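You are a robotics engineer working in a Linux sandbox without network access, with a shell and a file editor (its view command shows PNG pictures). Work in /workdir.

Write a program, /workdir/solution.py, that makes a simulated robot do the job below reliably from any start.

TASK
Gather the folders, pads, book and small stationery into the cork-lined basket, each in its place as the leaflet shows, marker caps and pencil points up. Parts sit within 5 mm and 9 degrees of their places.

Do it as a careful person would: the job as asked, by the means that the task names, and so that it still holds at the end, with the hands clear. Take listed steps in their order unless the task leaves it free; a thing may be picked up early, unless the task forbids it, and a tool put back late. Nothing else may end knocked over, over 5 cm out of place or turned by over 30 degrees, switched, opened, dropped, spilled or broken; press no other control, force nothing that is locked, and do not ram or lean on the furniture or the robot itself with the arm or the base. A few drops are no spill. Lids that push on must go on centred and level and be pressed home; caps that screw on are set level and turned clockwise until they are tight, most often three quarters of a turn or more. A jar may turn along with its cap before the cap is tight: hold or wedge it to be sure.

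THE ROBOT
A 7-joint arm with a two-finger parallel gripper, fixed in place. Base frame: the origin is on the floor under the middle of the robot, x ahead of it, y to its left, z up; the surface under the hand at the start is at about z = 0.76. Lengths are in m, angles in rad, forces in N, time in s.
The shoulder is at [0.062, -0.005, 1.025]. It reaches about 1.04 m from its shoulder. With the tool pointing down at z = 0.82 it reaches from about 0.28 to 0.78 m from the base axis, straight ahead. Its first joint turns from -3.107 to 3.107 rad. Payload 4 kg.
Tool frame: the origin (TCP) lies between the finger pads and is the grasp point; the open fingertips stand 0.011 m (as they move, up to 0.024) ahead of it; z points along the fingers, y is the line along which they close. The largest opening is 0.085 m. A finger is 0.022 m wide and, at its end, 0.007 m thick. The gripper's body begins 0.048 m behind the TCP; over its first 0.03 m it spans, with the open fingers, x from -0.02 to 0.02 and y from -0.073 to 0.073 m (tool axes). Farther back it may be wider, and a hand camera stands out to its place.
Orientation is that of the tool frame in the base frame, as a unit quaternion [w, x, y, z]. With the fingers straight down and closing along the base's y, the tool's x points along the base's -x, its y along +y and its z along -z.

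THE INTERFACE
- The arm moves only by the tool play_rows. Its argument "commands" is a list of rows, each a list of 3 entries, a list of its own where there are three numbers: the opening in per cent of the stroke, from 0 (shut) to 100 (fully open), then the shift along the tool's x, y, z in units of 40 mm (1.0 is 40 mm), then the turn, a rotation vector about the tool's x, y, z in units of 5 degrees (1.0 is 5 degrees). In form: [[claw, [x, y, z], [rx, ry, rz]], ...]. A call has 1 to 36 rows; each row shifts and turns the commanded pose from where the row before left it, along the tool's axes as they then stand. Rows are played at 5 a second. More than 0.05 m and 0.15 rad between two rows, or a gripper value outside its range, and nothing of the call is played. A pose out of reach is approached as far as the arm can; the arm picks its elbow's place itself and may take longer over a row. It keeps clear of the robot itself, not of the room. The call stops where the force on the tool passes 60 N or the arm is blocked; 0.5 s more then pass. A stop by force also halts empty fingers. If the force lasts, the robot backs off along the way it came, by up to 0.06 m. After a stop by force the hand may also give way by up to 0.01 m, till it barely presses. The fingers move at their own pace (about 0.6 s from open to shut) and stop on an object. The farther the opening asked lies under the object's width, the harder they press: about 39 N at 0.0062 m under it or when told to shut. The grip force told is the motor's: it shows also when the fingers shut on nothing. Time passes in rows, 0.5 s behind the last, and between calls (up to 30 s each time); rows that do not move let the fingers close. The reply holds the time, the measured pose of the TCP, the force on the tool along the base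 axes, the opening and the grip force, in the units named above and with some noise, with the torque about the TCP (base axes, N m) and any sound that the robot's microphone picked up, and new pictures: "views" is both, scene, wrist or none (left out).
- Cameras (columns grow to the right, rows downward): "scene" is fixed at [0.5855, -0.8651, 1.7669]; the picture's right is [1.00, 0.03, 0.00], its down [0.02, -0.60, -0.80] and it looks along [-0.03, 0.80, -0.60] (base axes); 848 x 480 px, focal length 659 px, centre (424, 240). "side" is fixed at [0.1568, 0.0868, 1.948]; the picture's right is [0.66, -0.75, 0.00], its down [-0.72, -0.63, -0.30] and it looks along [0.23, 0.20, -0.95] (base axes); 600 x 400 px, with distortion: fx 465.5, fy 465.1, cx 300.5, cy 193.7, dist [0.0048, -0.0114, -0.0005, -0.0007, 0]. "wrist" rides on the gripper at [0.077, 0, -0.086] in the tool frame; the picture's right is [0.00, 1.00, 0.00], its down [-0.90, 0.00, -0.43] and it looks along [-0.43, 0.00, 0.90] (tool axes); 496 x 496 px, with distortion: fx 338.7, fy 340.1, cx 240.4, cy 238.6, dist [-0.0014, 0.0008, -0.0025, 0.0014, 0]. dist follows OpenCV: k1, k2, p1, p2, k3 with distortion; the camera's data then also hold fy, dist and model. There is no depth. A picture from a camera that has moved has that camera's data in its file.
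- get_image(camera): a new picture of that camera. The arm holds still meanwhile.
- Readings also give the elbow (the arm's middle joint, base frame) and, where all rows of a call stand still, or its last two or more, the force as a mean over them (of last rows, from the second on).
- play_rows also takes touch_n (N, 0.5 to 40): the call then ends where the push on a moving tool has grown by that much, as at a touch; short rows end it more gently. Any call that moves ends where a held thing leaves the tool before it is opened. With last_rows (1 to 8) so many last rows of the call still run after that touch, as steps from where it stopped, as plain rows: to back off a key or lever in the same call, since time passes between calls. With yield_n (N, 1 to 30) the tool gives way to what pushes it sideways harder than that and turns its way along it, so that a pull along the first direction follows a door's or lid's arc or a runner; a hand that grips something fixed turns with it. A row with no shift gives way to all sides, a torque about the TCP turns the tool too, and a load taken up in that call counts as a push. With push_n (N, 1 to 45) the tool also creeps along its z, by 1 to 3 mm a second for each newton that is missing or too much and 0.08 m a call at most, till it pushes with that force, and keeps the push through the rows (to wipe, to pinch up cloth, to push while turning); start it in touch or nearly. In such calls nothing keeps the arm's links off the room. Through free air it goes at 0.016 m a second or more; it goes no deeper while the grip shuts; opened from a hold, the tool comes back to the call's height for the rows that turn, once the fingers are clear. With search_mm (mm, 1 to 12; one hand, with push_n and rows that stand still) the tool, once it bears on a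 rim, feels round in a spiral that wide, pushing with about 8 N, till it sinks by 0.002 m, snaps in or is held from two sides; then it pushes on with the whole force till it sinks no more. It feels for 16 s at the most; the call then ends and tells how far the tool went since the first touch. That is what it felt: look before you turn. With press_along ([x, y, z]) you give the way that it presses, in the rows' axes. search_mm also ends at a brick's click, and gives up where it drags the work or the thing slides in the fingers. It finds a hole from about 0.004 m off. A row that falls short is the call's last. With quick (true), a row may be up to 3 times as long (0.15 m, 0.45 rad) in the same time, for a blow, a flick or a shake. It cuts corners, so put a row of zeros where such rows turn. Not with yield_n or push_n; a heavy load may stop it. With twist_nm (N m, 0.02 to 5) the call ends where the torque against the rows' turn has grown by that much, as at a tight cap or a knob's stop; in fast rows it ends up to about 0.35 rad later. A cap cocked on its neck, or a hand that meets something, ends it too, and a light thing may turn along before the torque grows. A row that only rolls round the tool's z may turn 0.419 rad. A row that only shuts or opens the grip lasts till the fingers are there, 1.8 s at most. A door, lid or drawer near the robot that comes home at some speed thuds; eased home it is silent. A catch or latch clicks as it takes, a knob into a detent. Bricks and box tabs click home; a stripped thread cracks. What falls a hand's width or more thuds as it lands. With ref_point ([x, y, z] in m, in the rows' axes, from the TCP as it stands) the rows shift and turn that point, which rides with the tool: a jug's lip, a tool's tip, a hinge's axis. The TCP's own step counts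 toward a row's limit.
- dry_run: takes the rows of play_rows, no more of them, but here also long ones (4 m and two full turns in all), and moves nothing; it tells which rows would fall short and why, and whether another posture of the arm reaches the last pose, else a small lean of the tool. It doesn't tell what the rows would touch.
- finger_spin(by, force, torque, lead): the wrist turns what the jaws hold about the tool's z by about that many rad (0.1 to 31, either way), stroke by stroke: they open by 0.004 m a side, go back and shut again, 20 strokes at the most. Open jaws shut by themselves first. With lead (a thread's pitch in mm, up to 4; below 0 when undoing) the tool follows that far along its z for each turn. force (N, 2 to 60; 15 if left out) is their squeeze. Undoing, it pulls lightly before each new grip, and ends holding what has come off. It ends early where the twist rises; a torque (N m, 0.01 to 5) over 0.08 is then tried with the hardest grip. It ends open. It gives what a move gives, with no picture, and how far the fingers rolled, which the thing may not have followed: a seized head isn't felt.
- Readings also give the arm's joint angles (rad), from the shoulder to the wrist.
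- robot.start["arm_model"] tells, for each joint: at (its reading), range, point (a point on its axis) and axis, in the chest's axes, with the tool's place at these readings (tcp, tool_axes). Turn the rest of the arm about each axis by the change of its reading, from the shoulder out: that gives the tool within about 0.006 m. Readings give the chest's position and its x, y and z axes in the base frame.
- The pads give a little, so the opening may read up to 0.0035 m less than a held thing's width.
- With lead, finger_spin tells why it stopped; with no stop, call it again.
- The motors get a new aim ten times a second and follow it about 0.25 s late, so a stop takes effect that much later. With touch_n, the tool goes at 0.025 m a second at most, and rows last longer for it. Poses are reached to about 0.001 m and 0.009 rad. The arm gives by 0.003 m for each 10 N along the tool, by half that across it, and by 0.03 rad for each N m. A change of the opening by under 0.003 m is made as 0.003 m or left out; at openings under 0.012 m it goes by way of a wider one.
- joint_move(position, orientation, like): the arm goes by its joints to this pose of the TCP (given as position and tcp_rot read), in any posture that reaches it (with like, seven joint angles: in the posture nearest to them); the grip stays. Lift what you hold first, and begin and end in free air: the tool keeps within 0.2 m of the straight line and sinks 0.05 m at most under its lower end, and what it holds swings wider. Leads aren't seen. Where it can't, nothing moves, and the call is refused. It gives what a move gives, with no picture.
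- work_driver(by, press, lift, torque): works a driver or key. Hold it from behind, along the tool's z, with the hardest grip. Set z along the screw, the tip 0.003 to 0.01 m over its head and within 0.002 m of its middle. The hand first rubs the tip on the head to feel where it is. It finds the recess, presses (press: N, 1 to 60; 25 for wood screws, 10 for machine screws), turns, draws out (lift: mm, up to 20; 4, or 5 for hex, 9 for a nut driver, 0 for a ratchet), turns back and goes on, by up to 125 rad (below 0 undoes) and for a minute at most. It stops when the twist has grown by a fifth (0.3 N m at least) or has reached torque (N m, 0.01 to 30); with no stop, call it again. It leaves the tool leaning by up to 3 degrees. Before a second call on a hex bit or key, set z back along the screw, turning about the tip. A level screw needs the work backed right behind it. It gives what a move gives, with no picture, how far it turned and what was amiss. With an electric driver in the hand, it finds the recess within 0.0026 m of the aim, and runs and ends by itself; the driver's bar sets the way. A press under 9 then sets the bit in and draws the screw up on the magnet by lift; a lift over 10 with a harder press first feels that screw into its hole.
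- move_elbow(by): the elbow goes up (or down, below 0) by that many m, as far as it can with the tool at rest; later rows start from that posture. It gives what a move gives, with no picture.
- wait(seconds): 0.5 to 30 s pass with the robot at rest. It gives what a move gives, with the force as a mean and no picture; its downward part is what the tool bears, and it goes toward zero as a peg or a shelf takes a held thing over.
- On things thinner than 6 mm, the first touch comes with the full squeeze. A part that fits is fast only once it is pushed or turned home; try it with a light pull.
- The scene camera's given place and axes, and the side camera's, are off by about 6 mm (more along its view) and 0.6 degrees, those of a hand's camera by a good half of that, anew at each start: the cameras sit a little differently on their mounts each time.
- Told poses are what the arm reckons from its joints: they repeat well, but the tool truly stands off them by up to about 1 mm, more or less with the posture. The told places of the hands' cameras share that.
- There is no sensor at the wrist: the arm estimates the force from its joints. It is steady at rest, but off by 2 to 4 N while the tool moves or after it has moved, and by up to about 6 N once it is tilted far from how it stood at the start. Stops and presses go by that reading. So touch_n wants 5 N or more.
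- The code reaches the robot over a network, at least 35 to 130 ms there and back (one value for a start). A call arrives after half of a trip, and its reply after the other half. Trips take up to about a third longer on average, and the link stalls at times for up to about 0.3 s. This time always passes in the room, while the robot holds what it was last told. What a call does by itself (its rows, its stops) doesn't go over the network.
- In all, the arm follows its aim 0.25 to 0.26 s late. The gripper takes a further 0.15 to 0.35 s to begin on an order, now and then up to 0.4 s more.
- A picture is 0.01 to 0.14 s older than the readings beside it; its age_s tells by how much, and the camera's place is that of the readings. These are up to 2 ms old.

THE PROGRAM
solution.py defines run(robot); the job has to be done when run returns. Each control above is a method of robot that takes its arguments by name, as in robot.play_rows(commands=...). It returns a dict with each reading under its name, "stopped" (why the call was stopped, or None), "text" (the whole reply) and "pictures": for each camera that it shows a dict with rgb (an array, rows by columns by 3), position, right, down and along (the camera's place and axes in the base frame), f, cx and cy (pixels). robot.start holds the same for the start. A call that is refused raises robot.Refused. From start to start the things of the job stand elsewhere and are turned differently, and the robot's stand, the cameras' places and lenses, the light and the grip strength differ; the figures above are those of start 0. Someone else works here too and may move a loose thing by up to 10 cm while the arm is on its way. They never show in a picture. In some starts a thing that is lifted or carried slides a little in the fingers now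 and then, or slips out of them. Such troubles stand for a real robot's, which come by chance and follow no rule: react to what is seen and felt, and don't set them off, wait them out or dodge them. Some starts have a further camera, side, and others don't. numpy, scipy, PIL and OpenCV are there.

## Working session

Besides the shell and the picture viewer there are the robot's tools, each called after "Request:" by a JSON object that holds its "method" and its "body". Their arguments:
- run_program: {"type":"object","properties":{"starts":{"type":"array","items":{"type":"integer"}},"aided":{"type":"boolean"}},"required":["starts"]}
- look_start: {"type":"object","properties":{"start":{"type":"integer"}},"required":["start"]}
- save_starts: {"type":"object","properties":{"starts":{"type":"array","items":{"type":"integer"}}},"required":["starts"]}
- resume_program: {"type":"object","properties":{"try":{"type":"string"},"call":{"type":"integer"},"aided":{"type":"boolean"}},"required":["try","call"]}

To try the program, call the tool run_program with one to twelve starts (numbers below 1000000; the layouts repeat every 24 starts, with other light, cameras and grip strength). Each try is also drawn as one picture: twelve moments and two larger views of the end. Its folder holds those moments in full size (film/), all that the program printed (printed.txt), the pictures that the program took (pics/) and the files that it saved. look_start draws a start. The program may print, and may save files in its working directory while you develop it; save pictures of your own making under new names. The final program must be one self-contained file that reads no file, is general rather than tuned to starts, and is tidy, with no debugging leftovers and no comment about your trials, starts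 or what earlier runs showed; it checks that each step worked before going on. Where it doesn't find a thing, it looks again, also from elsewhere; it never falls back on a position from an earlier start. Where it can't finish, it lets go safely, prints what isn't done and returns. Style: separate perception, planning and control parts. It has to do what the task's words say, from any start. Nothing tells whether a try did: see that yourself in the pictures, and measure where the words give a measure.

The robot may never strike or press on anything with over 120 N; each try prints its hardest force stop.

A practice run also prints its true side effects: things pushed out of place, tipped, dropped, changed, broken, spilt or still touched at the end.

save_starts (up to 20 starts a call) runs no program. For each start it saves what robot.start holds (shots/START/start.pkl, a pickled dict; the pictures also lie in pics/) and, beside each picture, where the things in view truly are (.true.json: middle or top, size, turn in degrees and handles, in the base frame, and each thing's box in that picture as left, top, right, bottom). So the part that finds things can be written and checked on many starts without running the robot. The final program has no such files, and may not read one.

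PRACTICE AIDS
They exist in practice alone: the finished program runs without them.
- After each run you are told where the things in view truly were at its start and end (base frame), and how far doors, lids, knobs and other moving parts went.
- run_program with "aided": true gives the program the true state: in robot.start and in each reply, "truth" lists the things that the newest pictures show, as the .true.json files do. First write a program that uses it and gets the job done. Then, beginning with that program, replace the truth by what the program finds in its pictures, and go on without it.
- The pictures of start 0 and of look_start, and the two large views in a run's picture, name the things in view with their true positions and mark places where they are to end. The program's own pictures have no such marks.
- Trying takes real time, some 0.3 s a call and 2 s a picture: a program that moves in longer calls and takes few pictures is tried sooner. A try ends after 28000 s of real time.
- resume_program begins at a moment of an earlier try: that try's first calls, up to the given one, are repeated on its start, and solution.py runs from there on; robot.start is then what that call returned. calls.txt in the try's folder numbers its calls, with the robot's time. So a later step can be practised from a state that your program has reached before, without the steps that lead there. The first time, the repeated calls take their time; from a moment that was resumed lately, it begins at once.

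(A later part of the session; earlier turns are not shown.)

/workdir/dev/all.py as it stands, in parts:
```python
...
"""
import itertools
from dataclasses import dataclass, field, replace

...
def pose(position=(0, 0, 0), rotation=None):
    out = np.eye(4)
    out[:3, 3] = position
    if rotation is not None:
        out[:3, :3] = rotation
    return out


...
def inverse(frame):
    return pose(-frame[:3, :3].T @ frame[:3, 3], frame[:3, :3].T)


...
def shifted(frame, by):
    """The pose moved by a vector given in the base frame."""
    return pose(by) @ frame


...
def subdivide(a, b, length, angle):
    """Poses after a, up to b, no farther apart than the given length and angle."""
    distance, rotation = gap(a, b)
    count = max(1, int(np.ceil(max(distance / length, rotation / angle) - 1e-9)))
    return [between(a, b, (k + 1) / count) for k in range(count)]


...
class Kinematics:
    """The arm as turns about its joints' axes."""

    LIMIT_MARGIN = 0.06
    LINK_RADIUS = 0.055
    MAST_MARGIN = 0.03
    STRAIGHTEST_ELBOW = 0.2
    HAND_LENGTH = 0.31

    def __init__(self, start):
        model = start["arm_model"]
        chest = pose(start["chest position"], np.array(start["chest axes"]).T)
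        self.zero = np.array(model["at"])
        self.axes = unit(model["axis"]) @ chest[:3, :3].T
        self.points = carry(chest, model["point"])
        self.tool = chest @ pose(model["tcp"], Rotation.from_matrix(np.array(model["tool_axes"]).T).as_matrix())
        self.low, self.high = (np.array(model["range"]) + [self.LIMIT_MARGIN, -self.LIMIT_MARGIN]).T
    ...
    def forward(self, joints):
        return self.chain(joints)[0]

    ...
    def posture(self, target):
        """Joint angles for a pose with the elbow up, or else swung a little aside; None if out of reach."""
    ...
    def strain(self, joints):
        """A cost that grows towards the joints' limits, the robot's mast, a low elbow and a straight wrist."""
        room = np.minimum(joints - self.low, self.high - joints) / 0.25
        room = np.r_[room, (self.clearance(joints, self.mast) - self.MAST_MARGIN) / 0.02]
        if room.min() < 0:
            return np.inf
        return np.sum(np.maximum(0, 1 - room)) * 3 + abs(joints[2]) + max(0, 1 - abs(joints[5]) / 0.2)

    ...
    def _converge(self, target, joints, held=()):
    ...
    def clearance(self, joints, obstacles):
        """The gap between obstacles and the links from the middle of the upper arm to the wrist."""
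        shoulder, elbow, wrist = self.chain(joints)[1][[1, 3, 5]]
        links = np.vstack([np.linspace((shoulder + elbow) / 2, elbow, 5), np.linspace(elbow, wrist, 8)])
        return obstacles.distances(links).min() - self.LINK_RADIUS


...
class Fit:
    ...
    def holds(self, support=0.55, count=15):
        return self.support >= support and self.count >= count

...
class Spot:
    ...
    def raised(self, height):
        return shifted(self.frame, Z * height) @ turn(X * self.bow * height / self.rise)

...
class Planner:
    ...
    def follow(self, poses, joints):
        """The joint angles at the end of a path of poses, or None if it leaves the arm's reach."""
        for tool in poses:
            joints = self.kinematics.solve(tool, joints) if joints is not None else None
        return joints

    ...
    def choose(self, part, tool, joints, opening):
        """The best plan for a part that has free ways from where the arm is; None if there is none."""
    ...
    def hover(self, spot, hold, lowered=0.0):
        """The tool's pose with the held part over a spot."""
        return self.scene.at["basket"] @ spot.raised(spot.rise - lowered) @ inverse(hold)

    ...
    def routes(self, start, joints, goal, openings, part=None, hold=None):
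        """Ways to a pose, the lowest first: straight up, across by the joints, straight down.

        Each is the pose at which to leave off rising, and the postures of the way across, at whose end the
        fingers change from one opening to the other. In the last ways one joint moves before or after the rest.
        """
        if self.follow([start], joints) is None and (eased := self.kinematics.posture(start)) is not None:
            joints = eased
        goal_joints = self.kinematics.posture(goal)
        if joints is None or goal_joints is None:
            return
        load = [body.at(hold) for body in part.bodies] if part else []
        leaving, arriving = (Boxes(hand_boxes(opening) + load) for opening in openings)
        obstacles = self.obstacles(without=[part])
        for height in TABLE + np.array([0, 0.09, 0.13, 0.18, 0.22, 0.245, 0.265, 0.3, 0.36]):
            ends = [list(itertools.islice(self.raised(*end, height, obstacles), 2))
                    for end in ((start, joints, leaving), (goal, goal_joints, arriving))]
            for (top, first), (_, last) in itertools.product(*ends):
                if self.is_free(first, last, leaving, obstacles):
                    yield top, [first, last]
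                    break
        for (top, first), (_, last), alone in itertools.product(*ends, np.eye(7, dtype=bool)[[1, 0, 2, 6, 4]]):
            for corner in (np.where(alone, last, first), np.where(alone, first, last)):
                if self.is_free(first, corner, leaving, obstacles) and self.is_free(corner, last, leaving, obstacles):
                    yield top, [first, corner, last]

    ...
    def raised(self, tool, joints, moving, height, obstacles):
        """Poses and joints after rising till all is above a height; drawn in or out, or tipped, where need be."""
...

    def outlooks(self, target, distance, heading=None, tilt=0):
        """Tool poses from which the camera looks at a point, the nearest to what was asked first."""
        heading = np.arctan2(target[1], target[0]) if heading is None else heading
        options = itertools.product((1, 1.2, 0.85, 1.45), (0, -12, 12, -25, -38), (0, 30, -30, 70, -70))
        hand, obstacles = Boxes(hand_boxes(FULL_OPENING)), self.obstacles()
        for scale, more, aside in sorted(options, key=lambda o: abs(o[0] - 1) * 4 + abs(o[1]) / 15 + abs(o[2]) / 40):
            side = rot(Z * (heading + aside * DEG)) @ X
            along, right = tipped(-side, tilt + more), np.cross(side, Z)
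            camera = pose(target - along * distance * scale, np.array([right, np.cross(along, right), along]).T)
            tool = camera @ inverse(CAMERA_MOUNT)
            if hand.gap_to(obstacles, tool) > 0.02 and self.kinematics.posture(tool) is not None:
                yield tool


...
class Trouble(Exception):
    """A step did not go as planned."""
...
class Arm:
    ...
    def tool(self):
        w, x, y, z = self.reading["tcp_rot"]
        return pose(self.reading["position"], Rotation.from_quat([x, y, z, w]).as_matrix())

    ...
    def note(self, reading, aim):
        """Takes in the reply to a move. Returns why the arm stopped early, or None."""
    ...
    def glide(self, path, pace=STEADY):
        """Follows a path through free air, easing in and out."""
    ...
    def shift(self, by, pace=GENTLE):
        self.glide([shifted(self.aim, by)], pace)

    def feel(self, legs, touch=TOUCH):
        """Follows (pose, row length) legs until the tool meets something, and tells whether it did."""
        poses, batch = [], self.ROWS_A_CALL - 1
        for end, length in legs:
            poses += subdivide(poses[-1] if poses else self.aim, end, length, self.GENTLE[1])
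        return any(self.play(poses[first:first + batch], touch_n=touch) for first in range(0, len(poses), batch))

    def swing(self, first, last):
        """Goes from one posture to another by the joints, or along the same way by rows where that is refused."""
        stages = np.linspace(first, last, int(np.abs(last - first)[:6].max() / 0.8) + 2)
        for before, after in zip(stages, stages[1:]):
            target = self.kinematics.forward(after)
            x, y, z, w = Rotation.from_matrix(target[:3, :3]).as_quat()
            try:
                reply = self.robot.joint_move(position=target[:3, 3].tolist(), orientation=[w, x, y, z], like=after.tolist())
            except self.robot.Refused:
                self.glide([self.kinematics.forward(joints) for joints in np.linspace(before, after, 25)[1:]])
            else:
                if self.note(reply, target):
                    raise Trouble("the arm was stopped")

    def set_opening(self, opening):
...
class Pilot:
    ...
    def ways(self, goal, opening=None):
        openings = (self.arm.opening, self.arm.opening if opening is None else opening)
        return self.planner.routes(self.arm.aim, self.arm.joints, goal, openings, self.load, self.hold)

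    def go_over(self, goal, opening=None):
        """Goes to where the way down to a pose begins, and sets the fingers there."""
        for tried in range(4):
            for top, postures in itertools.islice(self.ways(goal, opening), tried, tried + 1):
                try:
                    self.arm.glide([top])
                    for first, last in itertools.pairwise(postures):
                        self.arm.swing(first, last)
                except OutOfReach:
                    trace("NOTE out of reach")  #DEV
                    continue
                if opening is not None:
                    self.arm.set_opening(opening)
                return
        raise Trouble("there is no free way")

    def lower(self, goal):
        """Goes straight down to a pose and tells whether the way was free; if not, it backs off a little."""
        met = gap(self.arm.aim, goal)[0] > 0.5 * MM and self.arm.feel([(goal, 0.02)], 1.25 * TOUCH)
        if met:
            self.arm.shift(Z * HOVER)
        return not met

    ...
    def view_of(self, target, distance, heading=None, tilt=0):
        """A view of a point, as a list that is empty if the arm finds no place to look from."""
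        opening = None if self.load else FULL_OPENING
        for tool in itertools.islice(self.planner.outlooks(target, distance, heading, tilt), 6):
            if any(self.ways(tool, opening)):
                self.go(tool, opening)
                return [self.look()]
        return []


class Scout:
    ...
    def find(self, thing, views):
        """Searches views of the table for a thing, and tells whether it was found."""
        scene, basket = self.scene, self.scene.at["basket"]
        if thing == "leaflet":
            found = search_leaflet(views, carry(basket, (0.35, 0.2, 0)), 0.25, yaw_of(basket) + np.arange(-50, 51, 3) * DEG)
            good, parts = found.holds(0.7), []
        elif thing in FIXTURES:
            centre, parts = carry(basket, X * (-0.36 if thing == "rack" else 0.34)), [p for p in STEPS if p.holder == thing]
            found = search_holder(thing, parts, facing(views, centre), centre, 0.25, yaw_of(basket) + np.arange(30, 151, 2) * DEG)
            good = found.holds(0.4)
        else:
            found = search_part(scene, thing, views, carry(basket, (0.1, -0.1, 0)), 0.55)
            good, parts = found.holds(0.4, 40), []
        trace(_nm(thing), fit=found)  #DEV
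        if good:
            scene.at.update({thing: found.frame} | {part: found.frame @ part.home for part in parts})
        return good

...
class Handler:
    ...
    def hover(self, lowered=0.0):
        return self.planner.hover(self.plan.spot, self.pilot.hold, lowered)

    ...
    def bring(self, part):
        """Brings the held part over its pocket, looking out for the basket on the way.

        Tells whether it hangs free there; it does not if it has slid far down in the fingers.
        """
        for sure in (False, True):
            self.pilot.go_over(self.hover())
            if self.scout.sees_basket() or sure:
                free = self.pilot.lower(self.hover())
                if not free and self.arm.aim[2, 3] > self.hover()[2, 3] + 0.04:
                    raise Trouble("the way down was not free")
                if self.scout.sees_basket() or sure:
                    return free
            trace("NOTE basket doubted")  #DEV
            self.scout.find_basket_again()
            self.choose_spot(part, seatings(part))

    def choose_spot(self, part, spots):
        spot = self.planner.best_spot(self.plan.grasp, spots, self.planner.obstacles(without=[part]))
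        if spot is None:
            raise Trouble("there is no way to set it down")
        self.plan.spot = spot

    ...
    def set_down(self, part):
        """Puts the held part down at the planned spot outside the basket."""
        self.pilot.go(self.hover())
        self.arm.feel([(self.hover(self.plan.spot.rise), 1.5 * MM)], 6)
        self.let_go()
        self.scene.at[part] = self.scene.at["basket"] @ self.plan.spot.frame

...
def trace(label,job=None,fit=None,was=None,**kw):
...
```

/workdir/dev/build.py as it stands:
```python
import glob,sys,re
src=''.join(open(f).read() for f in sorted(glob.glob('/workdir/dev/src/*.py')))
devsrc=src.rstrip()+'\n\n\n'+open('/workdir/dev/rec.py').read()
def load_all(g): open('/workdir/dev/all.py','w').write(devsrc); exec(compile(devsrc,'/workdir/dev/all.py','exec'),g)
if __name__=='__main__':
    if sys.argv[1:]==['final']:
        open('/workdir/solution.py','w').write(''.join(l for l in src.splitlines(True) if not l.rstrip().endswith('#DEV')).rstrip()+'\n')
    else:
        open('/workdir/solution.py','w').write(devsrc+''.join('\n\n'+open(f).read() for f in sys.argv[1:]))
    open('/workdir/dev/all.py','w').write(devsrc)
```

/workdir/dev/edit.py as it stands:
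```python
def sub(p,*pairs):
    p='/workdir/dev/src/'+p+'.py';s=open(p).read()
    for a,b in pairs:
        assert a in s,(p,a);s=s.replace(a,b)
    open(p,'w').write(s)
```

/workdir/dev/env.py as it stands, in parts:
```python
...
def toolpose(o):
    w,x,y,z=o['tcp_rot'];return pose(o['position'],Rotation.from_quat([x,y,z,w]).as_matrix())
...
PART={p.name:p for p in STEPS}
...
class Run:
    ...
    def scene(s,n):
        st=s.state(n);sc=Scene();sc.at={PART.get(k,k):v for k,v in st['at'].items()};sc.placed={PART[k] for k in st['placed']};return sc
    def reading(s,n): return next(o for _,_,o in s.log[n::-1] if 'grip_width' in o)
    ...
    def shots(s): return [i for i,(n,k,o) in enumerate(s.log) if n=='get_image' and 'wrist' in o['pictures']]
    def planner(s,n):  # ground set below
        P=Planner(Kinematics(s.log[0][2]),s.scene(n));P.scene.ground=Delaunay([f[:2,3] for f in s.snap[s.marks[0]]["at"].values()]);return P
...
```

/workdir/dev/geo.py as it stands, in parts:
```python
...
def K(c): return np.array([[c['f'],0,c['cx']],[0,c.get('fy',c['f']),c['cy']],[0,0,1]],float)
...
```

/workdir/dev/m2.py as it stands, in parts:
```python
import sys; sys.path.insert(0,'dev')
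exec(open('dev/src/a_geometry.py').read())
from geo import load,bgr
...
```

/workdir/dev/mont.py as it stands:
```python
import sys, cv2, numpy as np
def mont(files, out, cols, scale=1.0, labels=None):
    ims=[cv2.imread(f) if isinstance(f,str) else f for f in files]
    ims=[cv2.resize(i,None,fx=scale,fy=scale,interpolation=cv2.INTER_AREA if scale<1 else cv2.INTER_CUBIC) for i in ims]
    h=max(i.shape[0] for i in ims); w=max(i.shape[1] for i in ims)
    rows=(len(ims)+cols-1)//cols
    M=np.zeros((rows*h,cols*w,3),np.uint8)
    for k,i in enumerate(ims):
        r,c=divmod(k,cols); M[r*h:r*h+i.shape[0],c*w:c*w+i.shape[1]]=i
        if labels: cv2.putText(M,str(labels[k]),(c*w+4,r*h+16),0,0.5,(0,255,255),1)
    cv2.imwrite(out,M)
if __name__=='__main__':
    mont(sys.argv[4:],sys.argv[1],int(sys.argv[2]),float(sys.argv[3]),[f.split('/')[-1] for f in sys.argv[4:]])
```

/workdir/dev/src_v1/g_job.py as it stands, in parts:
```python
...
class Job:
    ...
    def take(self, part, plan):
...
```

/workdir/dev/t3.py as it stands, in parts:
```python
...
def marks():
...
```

View /workdir/dev/a.png

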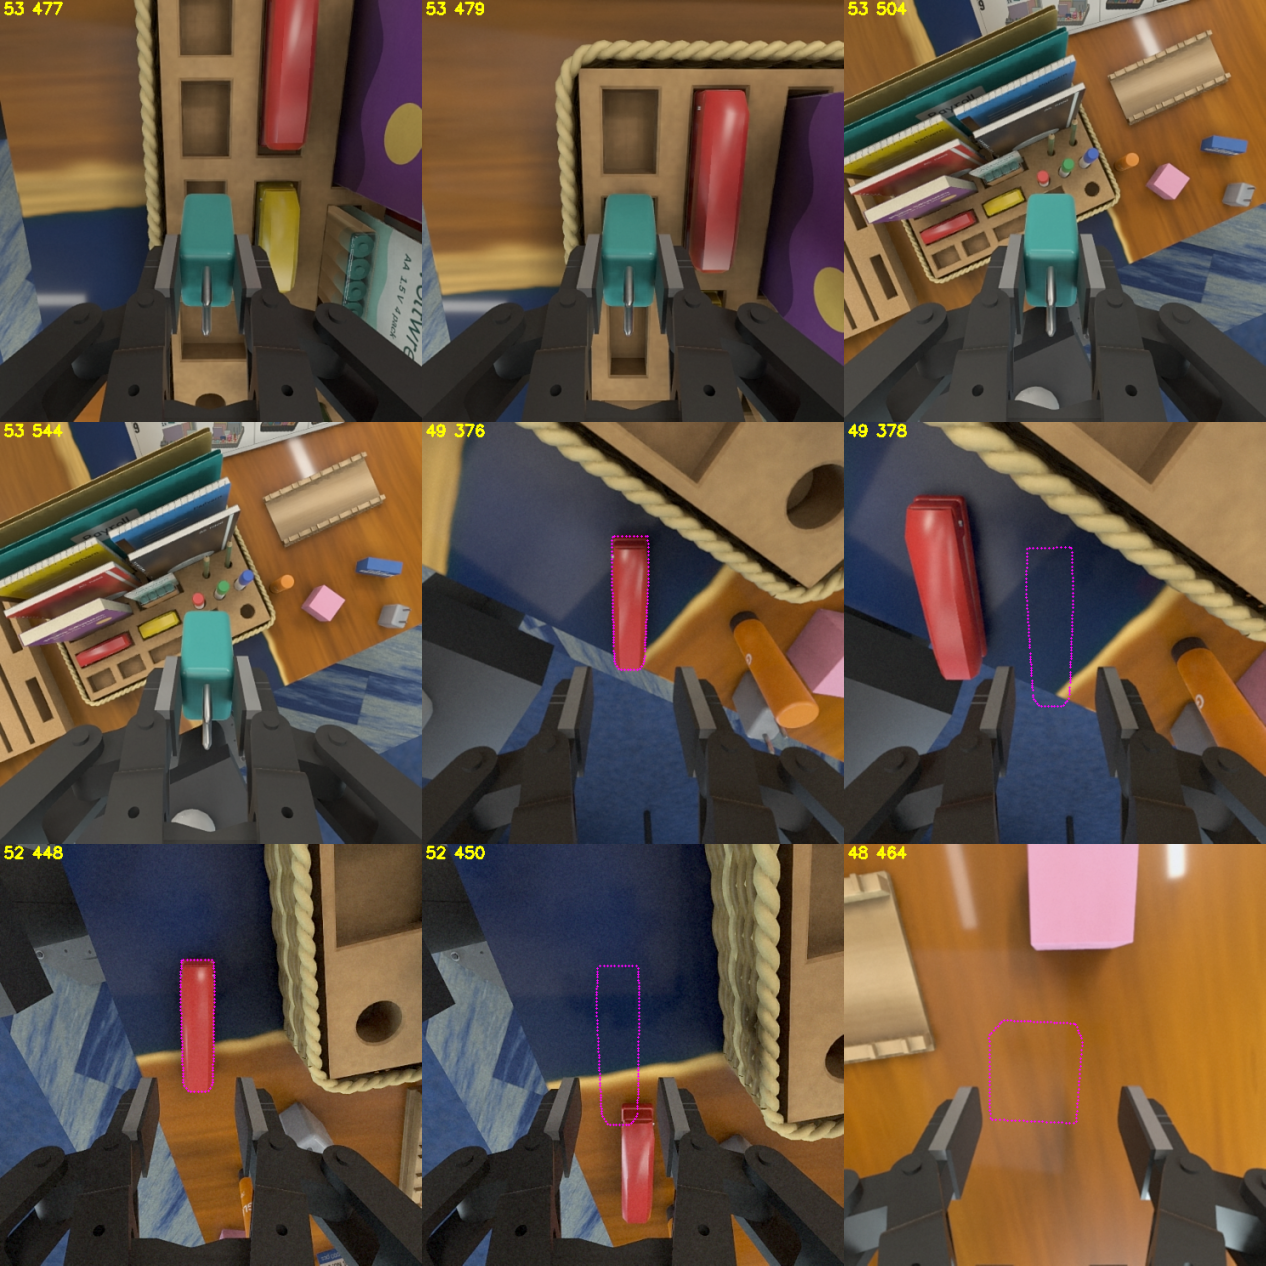

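```bash
cd /workdir/dev; grep -c "out of reach" ../runs/01[1245]_*/trace.txt | grep -v ":0"; python3 - <<'E'
from edit import sub
sub('b_robot',('''        """The gap between obstacles and the links from the middle of the upper arm to the wrist."""''','''        """The gap between obstacles and the links from the upper arm's last third to the wrist."""'''),
('np.linspace((shoulder + elbow) / 2, elbow, 5)','np.linspace((shoulder + 2 * elbow) / 3, elbow, 4)'))
sub('e_planning',('''            ends = [list(itertools.islice(self.raised(*end, height, obstacles), 2))
                    for end in ((start, joints, leaving), (goal, goal_joints, arriving))]
''','''            ends = [list(itertools.islice(tops, 2)) for tops in (
                self.raised(start, joints, leaving, height, obstacles),
                self.unflipped(self.raised(goal, goal_joints, arriving, height, obstacles), goal))]
'''),('''    def outlooks(self''','''    def unflipped(self, tops, goal):
        """The poses and joints over a goal, with an upturned wrist put right where the way down allows it."""
        for top, joints in tops:
            if abs(joints[4]) > self.kinematics.UPTURNED_WRIST:
                joints = self.kinematics.posture(top)
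                if self.follow(subdivide(top, goal, 0.02, 0.1), joints) is None:
                    continue
            yield top, joints

    def refuge(self, tool):
        """An easy pose high over the table, on the side where the tool is."""
        heading = rot(Z * np.clip(np.arctan2(tool[1, 3], tool[0, 3]), -0.9, 0.6))
        return pose(heading @ X * 0.5 + Z * (TABLE + 0.52), heading @ rot(Y * -25 * DEG) @ TOOL_DOWN)

    def outlooks(self'''))
sub('b_robot',('''    HAND_LENGTH = 0.31
''','''    UPTURNED_WRIST = 1.9  # the robot finds no way by its joints to postures with the fifth one farther round
    HAND_LENGTH = 0.31
'''))
sub('f_control',('''            target = self.kinematics.forward(after)
            x, y, z, w = Rotation.from_matrix(target[:3, :3]).as_quat()
            try:
                reply = self.robot.joint_move(position=target[:3, 3].tolist(), orientation=[w, x, y, z], like=after.tolist())
            except self.robot.Refused:
                self.glide([self.kinematics.forward(joints) for joints in np.linspace(before, after, 25)[1:]])
            else:
                if self.note(reply, target):
                    raise Trouble("the arm was stopped")
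''','''            if not self.move_joints(self.kinematics.forward(after), like=after.tolist()):
                self.glide([self.kinematics.forward(joints) for joints in np.linspace(before, after, 25)[1:]])

    def move_joints(self, target, **options):
        """Lets the robot find its own way to a pose, and tells whether it found one."""
        x, y, z, w = Rotation.from_matrix(target[:3, :3]).as_quat()
        try:
            reply = self.robot.joint_move(position=target[:3, 3].tolist(), orientation=[w, x, y, z], **options)
        except self.robot.Refused:
            return False
        if self.note(reply, target):
            raise Trouble("the arm was stopped")
        return True
'''),('''                    trace("NOTE out of reach")  #DEV
                    continue
''','''                    trace("NOTE out of reach")  #DEV
                    self.unwind()
                    continue
'''),('''    def lower(self, goal):''','''    def unwind(self):
        """Gets the arm out of a posture from which the planned ways fail: up, then to an easy one."""
        arm, refuge = self.arm, self.planner.refuge(self.arm.aim)
        trace("NOTE unwind")  #DEV
        with contextlib.suppress(OutOfReach):
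            arm.shift(Z * max(0, refuge[2, 3] - 0.1 - arm.aim[2, 3]), Arm.STEADY)
        if not arm.move_joints(refuge, like=arm.kinematics.posture(refuge).tolist()):
            arm.move_joints(refuge)

    def lower(self, goal):'''),('''        opening = None if self.load else FULL_OPENING
''','''        opening = None if self.load else FULL_OPENING
        if not any(self.ways(self.planner.refuge(self.arm.aim))):
            self.unwind()
'''))
sub('a_geometry',('import itertools\n','import contextlib\nimport itertools\n'))
sub('g_scout',('good, parts = found.holds(0.7), []','good, parts = found.holds(0.55), []'))
sub('h_handler',('''        """Brings the held part over its pocket, looking out for the basket on the way.

        Tells whether it hangs free there; it does not if it has slid far down in the fingers.
        """''','''        """Brings the held part over its pocket, looking out for the basket. Tells whether it hangs free there."""'''),
('''                free = self.pilot.lower(self.hover())
                if not free and self.arm.aim[2, 3] > self.hover()[2, 3] + 0.04:
                    raise Trouble("the way down was not free")
''','''                free = self.descend()
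'''),('''    def choose_spot(self''','''    def descend(self):
        """Lowers the held part to over its spot. Tells whether it hangs free; not if it has slid far in the fingers."""
        free = self.pilot.lower(self.hover())
        if not free and self.arm.aim[2, 3] > self.hover()[2, 3] + 0.04:
            raise Trouble("the way down was not free")
        return free

    def choose_spot(self'''),('''        self.pilot.go(self.hover())
        self.arm.feel([(self.hover(self.plan.spot.rise), 1.5 * MM)], 6)
''','''        self.pilot.go_over(self.hover())
        self.descend()
        self.arm.feel([(self.hover(self.plan.spot.rise), 1.5 * MM)], 6)
'''))
E
python3 - <<'E'
from env import *
R=Run('015_start55');K=Kinematics(R.log[0][2]);P=R.planner(175)
for a in (-.9,-.4,0,.3,.6): T=P.refuge(pose((np.cos(a),np.sin(a),1)));q=K.posture(T);print(np.round(q,2),K.strain(q))
p=PART['battery pack'];o=R.reading(174);t=time.time();pl=P.choose(p,toolpose(o),np.array(o['joint angles']),.0853);print(pl.cost,time.time()-t)
hold=inverse(pl.grasp.tool);L=shifted(P.scene.at[p]@pl.take.tool,Z*pl.take.lift)
for top,ps in itertools.islice(P.routes(L,None,P.hover(pl.spot,hold),(.064,.064),p,hold),2): print(top[:3,3],np.round(ps,2))
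# is a way to the refuge known from all the poses at which a view was asked for?
bad=0;cnt=0;t=time.time()
for r in ('015_start48','015_start53','015_start56','015_start57','015_start58','012_start33','012_start35'):
    R=Run(r)
    for n in [0]+R.shots()[::3]:
        o=R.reading(n);P=R.planner(n)
        if n<R.marks[0]: P.scene.at={};P.scene.ground=None
        T=toolpose(o)
        if n==0: T=shifted(T,Z*max(.01,TABLE+.39-T[2,3]))
        q=P.kinematics._converge(T,np.array(o['joint angles']));cnt+=1
        if o['grip_force']<5 and not any(P.routes(T,q,P.refuge(T),(o['grip_width'],)*2)): bad+=1;print(r,n,np.round(T[:3,3],2),np.round(q,2))
print(bad,cnt,time.time()-t)
E
```

```text
../runs/015_start55/trace.txt:24
[-1.04  0.1   0.    1.08 -0.06  1.52  0.13] 0.0
[-0.48  0.05  0.    1.14 -0.03  1.51  0.07] 0.0
[-0.    0.04  0.    1.15 -0.    1.51  0.  ] 0.0
[ 0.35  0.05  0.    1.15  0.02  1.51 -0.05] 0.2486300759498472
[ 0.32  0.09 -0.45  1.11  0.1   1.52 -0.14] 0.45
3.8357728840023055 2.518864870071411
[0.4134 0.286  1.0781] [[ 0.6   0.1   0.22  1.78 -0.53  1.   -1.96]
 [-0.08 -0.21 -0.09  2.4  -0.94  0.01 -2.21]]
[0.4134 0.286  1.1731] [[ 0.61  0.07  0.23  1.52 -0.45  1.27 -2.12]
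 [-1.96  0.07 -0.9   1.68 -0.99  1.58 -2.22]
 [-1.96 -0.69 -0.9   1.68 -0.99  1.58 -2.22]]Traceback (most recent call last):
  File "<stdin>", line 12, in <module>
  File "/workdir/dev/env.py", line 53, in planner
    P=Planner(Kinematics(s.log[0][2]),s.scene(n));P.scene.ground=Delaunay([f[:2,3] for f in s.snap[s.marks[0]]["at"].values()]);return P
                                      ~~~~~~~^^^
  File "/workdir/dev/env.py", line 44, in scene
    st=s.state(n);sc=Scene();sc.at={PART.get(k,k):v for k,v in st['at'].items()};sc.placed={PART[k] for k in st['placed']};return sc
  File "/workdir/dev/env.py", line 41, in state
    def state(s,n): return s.snap[max([m for m in s.marks if m<n] or s.marks[:1])]
                                  ~~~^^^^^^^^^^^^^^^^^^^^^^^^^^^^^^^^^^^^^^^^^^^^
ValueError: max() iterable argument is empty
```

```bash
cd /workdir; wc -l dev/src/*.py; ls runs | tail -20
```

```text
   175 dev/src/a_geometry.py
   153 dev/src/b_robot.py
   165 dev/src/c1_shapes.py
   162 dev/src/c2_things.py
    73 dev/src/d1_views.py
   155 dev/src/d2_fits.py
   263 dev/src/d3_scene.py
   429 dev/src/e_planning.py
   202 dev/src/f_control.py
   176 dev/src/g_scout.py
   213 dev/src/h_handler.py
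   127 dev/src/i_job.py
  2293 total
012_start35
014_start26
014_start29
014_start31
014_start32
014_start33
014_start35
015_start48
015_start49
015_start50
015_start51
015_start52
015_start53
015_start54
015_start55
015_start56
015_start57
015_start58
015_start59
016_start55
```

```bash
cd /workdir; cat dev/src/e_planning.py
```

```text
# ======================================================================================
# Planning
# ======================================================================================

ROOM = [
    Box.spanning((-1, 2), (-2, 2), (0, TABLE), "table"),
    Box.spanning((-0.02, 0.14), (-0.08, 0.08), (0, 1.12), "robot"),
    *MAST,
]
UNSEEN = Box.spanning((-1, 2), (-2, 2), (0, TABLE + 0.27), "unseen")  # as high as the tallest thing of the job
STAND_OFF = 0.075  # from where a part is looked at before it is grasped
HOVER = 0.012  # of a part's foot over the cork
RETREAT = 0.055
NARROW = 0.0125  # the least opening to which the fingers go directly
BERTH = 0.018  # kept round the hand and its load while the arm swings
COSTLY = 14  # a plan that costs more is worth a detour


@dataclass
class Grasp:
    tool: np.ndarray  # in the part's frame
    width: float
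    cost: float
    short: float = 0.0  # how far the hand stops before it, to feel for the surface under the part

    @property
    def wide(self):
        return min(self.width + 0.014, FULL_OPENING)

    @property
    def ajar(self):
        return max(self.width + 0.005, NARROW)


@dataclass
class Take:
    tool: np.ndarray  # in the part's frame, before the fingers close
    lift: float
    cost: float


@dataclass
class Spot:
    frame: np.ndarray  # the part's pose when it is let go, in the basket's frame
    rise: float  # how far above that it is held before it is lowered
    cost: float
    final: bool = True
    bow: float = 0.0  # how far the hand leans forward above a far spot, to keep the wrist within reach

    def raised(self, height):
        return shifted(self.frame, Z * height) @ turn(X * self.bow * height / self.rise)

    def withdrawn(self, grasp, length):
        """The tool's pose as it backs away from the part."""
        tool = self.frame @ grasp.tool @ pose(-Z * length)
        return pose(tool[:3, 3], rot(X * self.bow * length / RETREAT) @ tool[:3, :3])


@dataclass
class Plan:
    grasp: Grasp
    take: Take
    spot: Spot

    @property
    def cost(self):
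        return self.grasp.cost + self.take.cost + self.spot.cost


def by_cost(options):
    return sorted(options, key=lambda option: option.cost)


def cheapest(options, extra_cost):
    """The best of the options once each one's extra cost is added; None if that is infinite for all."""
    best, bound = None, np.inf
    for option in by_cost(options):
        if option.cost >= bound:
            break
        cost = option.cost + extra_cost(option)
        if cost < bound:
            best, bound = replace(option, cost=cost), cost
    return best


def tipped(towards, degrees, start=-Z):
    return start * np.cos(degrees * DEG) + towards * np.sin(degrees * DEG)


def make_grasp(tip, approach, camera_side, width, cost):
    """The grasp with the fingertips at a point, pointing one way, with the camera towards the given side."""
    across = unit(camera_side - approach * (approach @ camera_side))
    axes = np.array([across, np.cross(approach, across), approach]).T
    return Grasp(pose(tip - approach * fingertip(width), axes), width, cost)


def top_grasp(part, side, tilt, bite, width, cost, offset=0.0):
    approach = tipped(side, tilt)
    return make_grasp(X * offset + Z * (part.size[2] - bite / 2) + approach * bite / 2, approach, side, width, cost)


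def flat_grasps(part):
    """By the top edge, if possible above the centre of mass, where gravity does not turn the part."""
    options = itertools.product((1, -1), range(-50, 51, 10), (0.024, 0.018, 0.013), (0, 0.04, -0.04, 0.08, -0.08))
    for side, tilt, bite, offset in options:
        if abs(offset) < part.size[0] / 2 - 0.012:
            cost = abs(tilt - 5) / 15 + (0.024 - bite) * 300 + (side < 0) + abs(offset) * 100
            yield top_grasp(part, side * X, tilt, bite, part.size[1], cost, offset)


def sighting_grasps(part, grasp):
    """Grasps on a flat part that the hand can slide to from this one, with the camera out beyond the part's end."""
    side, end = np.sign(grasp.tool[0, 0]), part.size[0] / 2
    for tilt, bite in itertools.product(range(-30, 21, 10), (0.024, 0.018, 0.013)):
        centred = top_grasp(part, side * X, tilt, bite, grasp.width, abs(tilt) / 15 + (0.024 - bite) * 200)
        offset = side * (end + 0.03) - (centred.tool @ CAMERA_MOUNT)[0, 3]
        if abs(offset) < end - 0.024:
            yield replace(centred, tool=shifted(centred.tool, X * offset))


def pack_grasps(part):
    """By the blister's sides, in front of the card; or else across blister and card."""
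    for side, tilt in itertools.product((-1, 1), range(15, 61, 5)):
        tip = Y * (0.005 - 0.011 * np.cos(tilt * DEG)) + Z * (part.depth + 0.003 + 0.011 * np.sin(tilt * DEG))
        yield make_grasp(tip, tipped(Y, tilt), side * Y, part.bodies[1].size[0], abs(tilt - 30) / 15 + (side > 0))
    for end, side, tilt in itertools.product((-1, 1), (-1, 1), range(5, 66, 10)):
        tip, cost = X * end * 0.012 * min(1, tilt / 45) + Z * 0.042, 3 + abs(tilt - 45) / 25 + (side < 0)
        yield make_grasp(tip, tipped(-end * X, tilt), -side * end * X, part.size[1], cost)


def pen_grasps(part):
    """Across, with the camera over the end that goes up; on a bare surface with the fingertips alone, either way."""
    for tilt, (along, cost), bite in itertools.product(range(0, 36, 5), ((0.02, 0), (0.059, 2)), (7.5, 4.5)):
        approach = tipped(-Z, tilt, X)
        tip = part.middle + Z * along + approach * bite * MM
        yield make_grasp(tip, approach, Z, part.size[1], cost + abs(tilt - 25) / 10 + (7.5 - bite) * 1.5)
    for end, tilt, along in itertools.product((1, -1), (0, 10, -10, 20, -20), (0.02, 0, -0.02, 0.04, 0.059, -0.059)):
        bite = min(part.size[1] / 2, 4.5 * MM) - 0.011 * abs(np.sin(tilt * DEG))
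        tip, cost = part.middle + Z * end * along + X * bite, 7 + abs(tilt) / 10 + abs(along - 0.02) * 20
        yield replace(make_grasp(tip, tipped(-end * Z, tilt, X), end * Z, part.size[1], cost), short=4 * MM)


def small_grasps(part):
    """From above, across the thickness or along the width; at a slant for a part that has fallen over."""
    width, thickness, height = part.size
    ways = [(X, thickness, 0)] + ([(Y, width, 4)] if thickness < width < FULL_OPENING - 0.012 else [])
    for (axis, span, cost), side in itertools.product(ways, (1, -1) if part.turns == 1 else (1,)):
        for tilt, bite in itertools.product(range(-30, 31, 10), (0.025, 0.02, 0.016, 0.013)):
            if bite >= 0.02 or not cost:
                yield top_grasp(part, side * axis, tilt, bite, span, cost + abs(tilt) / 15 + (0.025 - bite) * 200)
        for tilt, bite in itertools.product((-69, -57, -45, 45, 57, 69), (2 * MM, -2 * MM)):
            approach = tipped(side * axis, tilt)
            tip = Z * (height - 0.014) + approach * bite
            yield make_grasp(tip, approach, side * axis, span, cost + 7 - bite * 500)


def grasps(part):
    """The ways to hold a part that keep it clear of the palm."""
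    found = {"flat": flat_grasps, "pack": pack_grasps, "pen": pen_grasps, "small": small_grasps}[part.kind](part)
    bodies = Boxes(part.bodies)
    return [grasp for grasp in found if Boxes(hand_boxes(grasp.width)[12:]).gap_to(bodies, grasp.tool) > 3 * MM]


def spins(part):
    """The turns about its z that leave a part looking the same."""
    return [turn(Z * angle) for angle in np.linspace(0, 2 * np.pi, part.turns or 24, endpoint=False)]


def takes(part, frame, grasp, lift):
    """The ways to get a grasp on a part that rests at a pose.

    The hand may lean sideways a little on a loose part: the part then turns to lie flat between the pads.
    """
    if not part.turns and frame[2, 2] < 0.9:
        down, rolls = frame[:3, :3].T @ -Z, np.array([0, 10, -10, 20, -20]) * DEG
        tool = turn(Z * np.arctan2(down[1], down[0])) @ grasp.tool @ pose(-Z * grasp.short)
        return [Take(turn(Z * roll) @ tool, lift, abs(roll) * 6) for roll in rolls]
    contact = pose(Z * (fingertip(grasp.width) - 5 * MM))
    rolls = np.array([0, 7, -7, 14, -14] if part.kind == "small" and part.turns else [0]) * DEG
    return [Take(spin @ grasp.tool @ contact @ turn(X * roll) @ inverse(contact), lift, abs(roll) * 20)
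            for roll in rolls for spin in spins(part)]


def seatings(part):
    """The spots in its pocket at which a part may be let go: seated, a little short, or leaning forward."""
    found = []
    for short in np.array([0, 2, 4, 6, 9, 12, 15, 18]) * MM:
        if part.depth - short >= (0.005 if part.kind == "small" else 0.02):
            found.append((short * 200, pose(Z * short)))
            if part.kind == "flat":
                found.append((short * 200 + 0.4, pose(Z * short, rot(X * 0.5 * DEG))))
    if part.turns == 1 and part.kind != "flat":
        for lean, sunk in itertools.product(np.arange(4, 25, 2) * DEG, np.array([16, 13, 10, 8, 6.5, 5, 4]) * MM):
            fits = part.size[1] * np.cos(lean) + sunk * np.tan(lean) < part.mouth[3] - 2 * MM
            if fits and part.depth / 3 < sunk < part.depth:
                foot = Y * sunk * np.tan(lean) / 2 + Z * (part.depth - sunk + part.size[1] / 2 * np.sin(lean))
                found.append((lean / DEG / 6 + (part.depth - sunk) * 300, pose(foot, rot(X * lean))))
    spots = [Spot(part.seat @ end @ spin, HOVER + part.depth - end[2, 3], cost)
             for cost, end in found for spin in spins(part)]
    if part.kind == "flat":
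        spots += [replace(spot, cost=spot.cost + bow / 2, bow=bow * DEG) for spot in spots[:6] for bow in (2.5, 5)]
    return spots


class Planner:
    """Chooses grasps and ways that keep the arm, the hand and its load clear of everything known."""

    LIFTS = {"rack": 0.045, "pen rest": 0.03, None: 0.03}

    def __init__(self, kinematics, scene):
        self.kinematics, self.scene = kinematics, scene

    def obstacles(self, without=()):
        return Boxes(ROOM + self.scene.boxes(without) + ([UNSEEN] if self.scene.ground is None else []))

    def follow(self, poses, joints):
        """The joint angles at the end of a path of poses, or None if it leaves the arm's reach."""
        for tool in poses:
            joints = self.kinematics.solve(tool, joints) if joints is not None else None
        return joints

    def station_cost(self, tools, hand, obstacles):
        """What it costs to go through these poses, for narrow gaps and a strained arm; infinite if impossible."""
        room = Boxes.WIDE
        for tool in tools:
            room = min(room, hand.gap_to(obstacles, tool))
            if room < 0.5 * MM:
                return np.inf
        joints = self.kinematics.posture(tools[0])
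        strain = 0
        for tool in tools:
            joints = self.follow([tool], joints)
            if joints is None:
                return np.inf
            room = min(room, self.kinematics.clearance(joints, obstacles) - 0.01)
            strain = max(strain, self.kinematics.strain(joints))
        return np.inf if room < 0.5 * MM else strain + 8 * max(0, 1 - room / (5 * MM)) ** 2

    def best_take(self, part, frame, grasp, lift, obstacles):
        hand = Boxes(hand_boxes(grasp.wide))

        def cost(take):
            tool = frame @ take.tool
            backs = [tool @ pose(-Z * back) for back in (0, 0.02, 0.045, STAND_OFF)]
            return self.station_cost(backs + [shifted(tool, Z * lift / 2), shifted(tool, Z * lift)], hand, obstacles)

        return cheapest(takes(part, frame, grasp, lift), cost)

    def best_spot(self, grasp, spots, obstacles):
        hand = Boxes(hand_boxes(grasp.ajar))

        def cost(spot):
            tools = [spot.withdrawn(grasp, back) for back in (0, 0.02, RETREAT)]
            tools += [spot.raised(spot.rise / k) @ grasp.tool for k in (2, 1)]
            return self.station_cost(self.scene.at["basket"] @ np.array(tools), hand, obstacles)

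        return cheapest(spots, cost)

    def plans(self, part, frame, candidates, spots):
        """Ways to take a part from a pose to one of the spots, the best first."""
        obstacles, found = self.obstacles(without=[part]), []
        lift = self.LIFTS[self.scene.holder(part)]
        for grasp in by_cost(candidates):
            found = by_cost(found)
            while found and found[0].cost <= grasp.cost:
                yield found.pop(0)
            take = self.best_take(part, frame, grasp, lift, obstacles)
            spot = take and self.best_spot(grasp, spots, obstacles)
            if spot:
                found.append(Plan(grasp, take, spot))
        yield from by_cost(found)

    def detours(self, part):
        """Ways to put a part down where it can be taken better than where it is, at the cost of both legs."""
        if part.kind == "flat" or self.scene.holder(part) == "pen rest":
            return
        obstacles, frame = self.obstacles(without=[part]), self.scene.at[part]
        lift = self.LIFTS[self.scene.holder(part)]
        firsts = [grasp for grasp in by_cost(grasps(part)) if self.best_take(part, frame, grasp, lift, obstacles)]
        seated = [(grasp, self.best_spot(grasp, seatings(part), obstacles)) for grasp in grasps(part)]
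        lasts = by_cost(replace(grasp, cost=grasp.cost + spot.cost) for grasp, spot in seated if spot)[:6]
        for parking in self.parkings(part) if firsts else []:
            there = self.scene.at["basket"] @ parking.frame
            onward = ((grasp, self.best_take(part, there, grasp, self.LIFTS[None], obstacles)) for grasp in lasts)
            cost = next((grasp.cost + take.cost for grasp, take in onward if take and take.cost < 2), None)
            if cost is not None:
                yield from itertools.islice(self.plans(part, frame, firsts[:12], [replace(parking, cost=cost)]), 1)

    def parkings(self, part):
        """Spots where a part can be put down: its own place in its holder, or clear ones on the table."""
        scene, to_basket = self.scene, inverse(self.scene.at["basket"])
        if part.kind in ("flat", "pen"):
            home = to_basket @ scene.at[part.holder] @ part.home
            return [Spot(home @ spin, self.LIFTS[part.holder], 0, final=False) for spin in spins(part)]
        ticks = np.arange(-0.6, 0.6, 0.02)
        points = np.array([(x, y, TABLE) for x in ticks for y in ticks]) + scene.at["basket"][:3, 3] * [1, 1, 0]
        points = points[scene.ground.find_simplex(points[:, :2]) >= 0]
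        gaps = Boxes(ROOM[1:] + scene.boxes(without=[part])).distances(points).min(1) - part.size[0] / 2
        chosen = []
        for k in np.argsort(-gaps):
            if gaps[k] > 0.008 and all(np.linalg.norm(points[k] - other) > 0.035 for other in chosen):
                chosen.append(points[k])
        return [Spot(to_basket @ upright(*point, yaw), HOVER, rank / 10, final=False)
                for rank, point in enumerate(chosen[:15]) for yaw in np.arange(0, 360, 30) * DEG]

    def choose(self, part, tool, joints, opening):
        """The best plan for a part that has free ways from where the arm is; None if there is none."""
        frame = self.scene.at[part]

        def first_open(plans):
            for plan in itertools.islice(plans, 40):
                grasping = frame @ plan.take.tool
                lifted, hold = shifted(grasping, Z * plan.take.lift), inverse(plan.grasp.tool)
                there = self.routes(tool, joints, grasping @ pose(-Z * STAND_OFF), (opening, plan.grasp.wide))
                onward = self.routes(lifted, None, self.hover(plan.spot, hold), (plan.grasp.width,) * 2, part, hold)
                if any(there) and any(onward):
                    return plan
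            return None

        direct = first_open(self.plans(part, frame, grasps(part), seatings(part)))
        if direct and direct.cost < COSTLY:
            return direct
        detour = first_open(self.detours(part))
        return detour if detour and (not direct or detour.cost < direct.cost) else direct

    def hover(self, spot, hold, lowered=0.0):
        """The tool's pose with the held part over a spot."""
        return self.scene.at["basket"] @ spot.raised(spot.rise - lowered) @ inverse(hold)

    def nudge(self, part):
        """The tool's pose with one fingertip on a leaning part's top, and the shift that sets the part upright.

        The farther a part leans, the farther its foot has slid the other way, and the top must get over the foot.
        """
        seat, top = self.scene.seat(part), carry(self.scene.at[part], Z * part.size[2])
        lean = self.scene.lean(part, self.scene.at[part])
        back = -lean - unit(lean) * max(0, np.linalg.norm(lean) - 6 * MM) / 2
        options = []
        for heading, tilt, aside in itertools.product(range(90, 450, 180 if part.kind == "flat" else 45),
                                                      (0, 8, -8, 16, -16, 24, -24), (0, -3, 3, -6, 6, -8, 8)):
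            side = seat[:3, :3] @ rot(Z * heading * DEG) @ X
            touch = make_grasp(top, tipped(side, tilt), side, NARROW, abs(tilt) / 8 + abs(aside) / 3)
            options.append(replace(touch, tool=touch.tool @ pose((aside * MM, NARROW / 2 + 3.5 * MM, 0))))
        hand, obstacles = Boxes(hand_boxes(NARROW)), self.obstacles(without=[part])
        best = cheapest(options, lambda option: self.station_cost(
            [shifted(option.tool, by) for by in (-MM * Z, back - MM * Z, back + 0.025 * Z, 0.025 * Z)], hand, obstacles))
        return (best.tool, back) if best else None

    def routes(self, start, joints, goal, openings, part=None, hold=None):
        """Ways to a pose, the lowest first: straight up, across by the joints, straight down.

        Each is the pose at which to leave off rising, and the postures of the way across, at whose end the
        fingers change from one opening to the other. In the last ways one joint moves before or after the rest.
        """
        if self.follow([start], joints) is None and (eased := self.kinematics.posture(start)) is not None:
            joints = eased
        goal_joints = self.kinematics.posture(goal)
        if joints is None or goal_joints is None:
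            return
        load = [body.at(hold) for body in part.bodies] if part else []
        leaving, arriving = (Boxes(hand_boxes(opening) + load) for opening in openings)
        obstacles = self.obstacles(without=[part])
        for height in TABLE + np.array([0, 0.09, 0.13, 0.18, 0.22, 0.245, 0.265, 0.3, 0.36]):
            ends = [list(itertools.islice(tops, 2)) for tops in (
                self.raised(start, joints, leaving, height, obstacles),
                self.unflipped(self.raised(goal, goal_joints, arriving, height, obstacles), goal))]
            for (top, first), (_, last) in itertools.product(*ends):
                if self.is_free(first, last, leaving, obstacles):
                    yield top, [first, last]
                    break
        for (top, first), (_, last), alone in itertools.product(*ends, np.eye(7, dtype=bool)[[1, 0, 2, 6, 4]]):
            for corner in (np.where(alone, last, first), np.where(alone, first, last)):
                if self.is_free(first, corner, leaving, obstacles) and self.is_free(corner, last, leaving, obstacles):
                    yield top, [first, corner, last]

    def is_free(self, first, last, moving, obstacles):
        return all(moving.gap_to(obstacles, self.kinematics.forward(joints)) > BERTH
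                   and self.kinematics.clearance(joints, obstacles) > BERTH
                   for joints in np.linspace(first, last, int(np.abs(last - first).max() / 0.04) + 2))

    def raised(self, tool, joints, moving, height, obstacles):
        """Poses and joints after rising till all is above a height; drawn in or out, or tipped, where need be."""
        if moving.lowest(tool) >= height:
            yield tool, joints
            return
        least = min(moving.gap_to(obstacles, tool) - 0.5 * MM, 3 * MM)
        inwards = unit((self.kinematics.shoulder - tool[:3, 3]) * [1, 1, 0])
        edgewise = unit(np.cross(tool[:3, 1], Z))
        edgewise *= np.sign(edgewise @ inwards)
        reaches = (0.05, 0.1, 0.15, 0.22, 0.3) if self.kinematics.stretch(tool) > 0.45 else (-0.06, -0.12)
        pulls = [0 * Z] + [way * reach for reach in reaches for way in (inwards, edgewise)]
        for tip, pull in itertools.product(np.array([0, 12, 24]) * DEG, pulls):
            top = pose(tool[:3, 3] + pull, rot(np.cross(Z, edgewise) * tip) @ tool[:3, :3])
            top = shifted(top, Z * (height - moving.lowest(top)))
            if self.kinematics.stretch(top) < max(0.72, self.kinematics.stretch(tool)):
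                path = subdivide(tool, top, 0.02, 0.1)
                if moving.gap_to(obstacles, top) > BERTH and all(moving.gap_to(obstacles, step) > least for step in path):
                    last = self.follow(path, joints)
                    if last is not None:
                        yield top, last

    def unflipped(self, tops, goal):
        """The poses and joints over a goal, with an upturned wrist put right where the way down allows it."""
        for top, joints in tops:
            if abs(joints[4]) > self.kinematics.UPTURNED_WRIST:
                joints = self.kinematics.posture(top)
                if self.follow(subdivide(top, goal, 0.02, 0.1), joints) is None:
                    continue
            yield top, joints

    def refuge(self, tool):
        """An easy pose high over the table, on the side where the tool is."""
        heading = rot(Z * np.clip(np.arctan2(tool[1, 3], tool[0, 3]), -0.9, 0.6))
        return pose(heading @ X * 0.5 + Z * (TABLE + 0.52), heading @ rot(Y * -25 * DEG) @ TOOL_DOWN)

    def outlooks(self, target, distance, heading=None, tilt=0):
        """Tool poses from which the camera looks at a point, the nearest to what was asked first."""
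        heading = np.arctan2(target[1], target[0]) if heading is None else heading
        options = itertools.product((1, 1.2, 0.85, 1.45), (0, -12, 12, -25, -38), (0, 30, -30, 70, -70))
        hand, obstacles = Boxes(hand_boxes(FULL_OPENING)), self.obstacles()
        for scale, more, aside in sorted(options, key=lambda o: abs(o[0] - 1) * 4 + abs(o[1]) / 15 + abs(o[2]) / 40):
            side = rot(Z * (heading + aside * DEG)) @ X
            along, right = tipped(-side, tilt + more), np.cross(side, Z)
            camera = pose(target - along * distance * scale, np.array([right, np.cross(along, right), along]).T)
            tool = camera @ inverse(CAMERA_MOUNT)
            if hand.gap_to(obstacles, tool) > 0.02 and self.kinematics.posture(tool) is not None:
                yield tool
```

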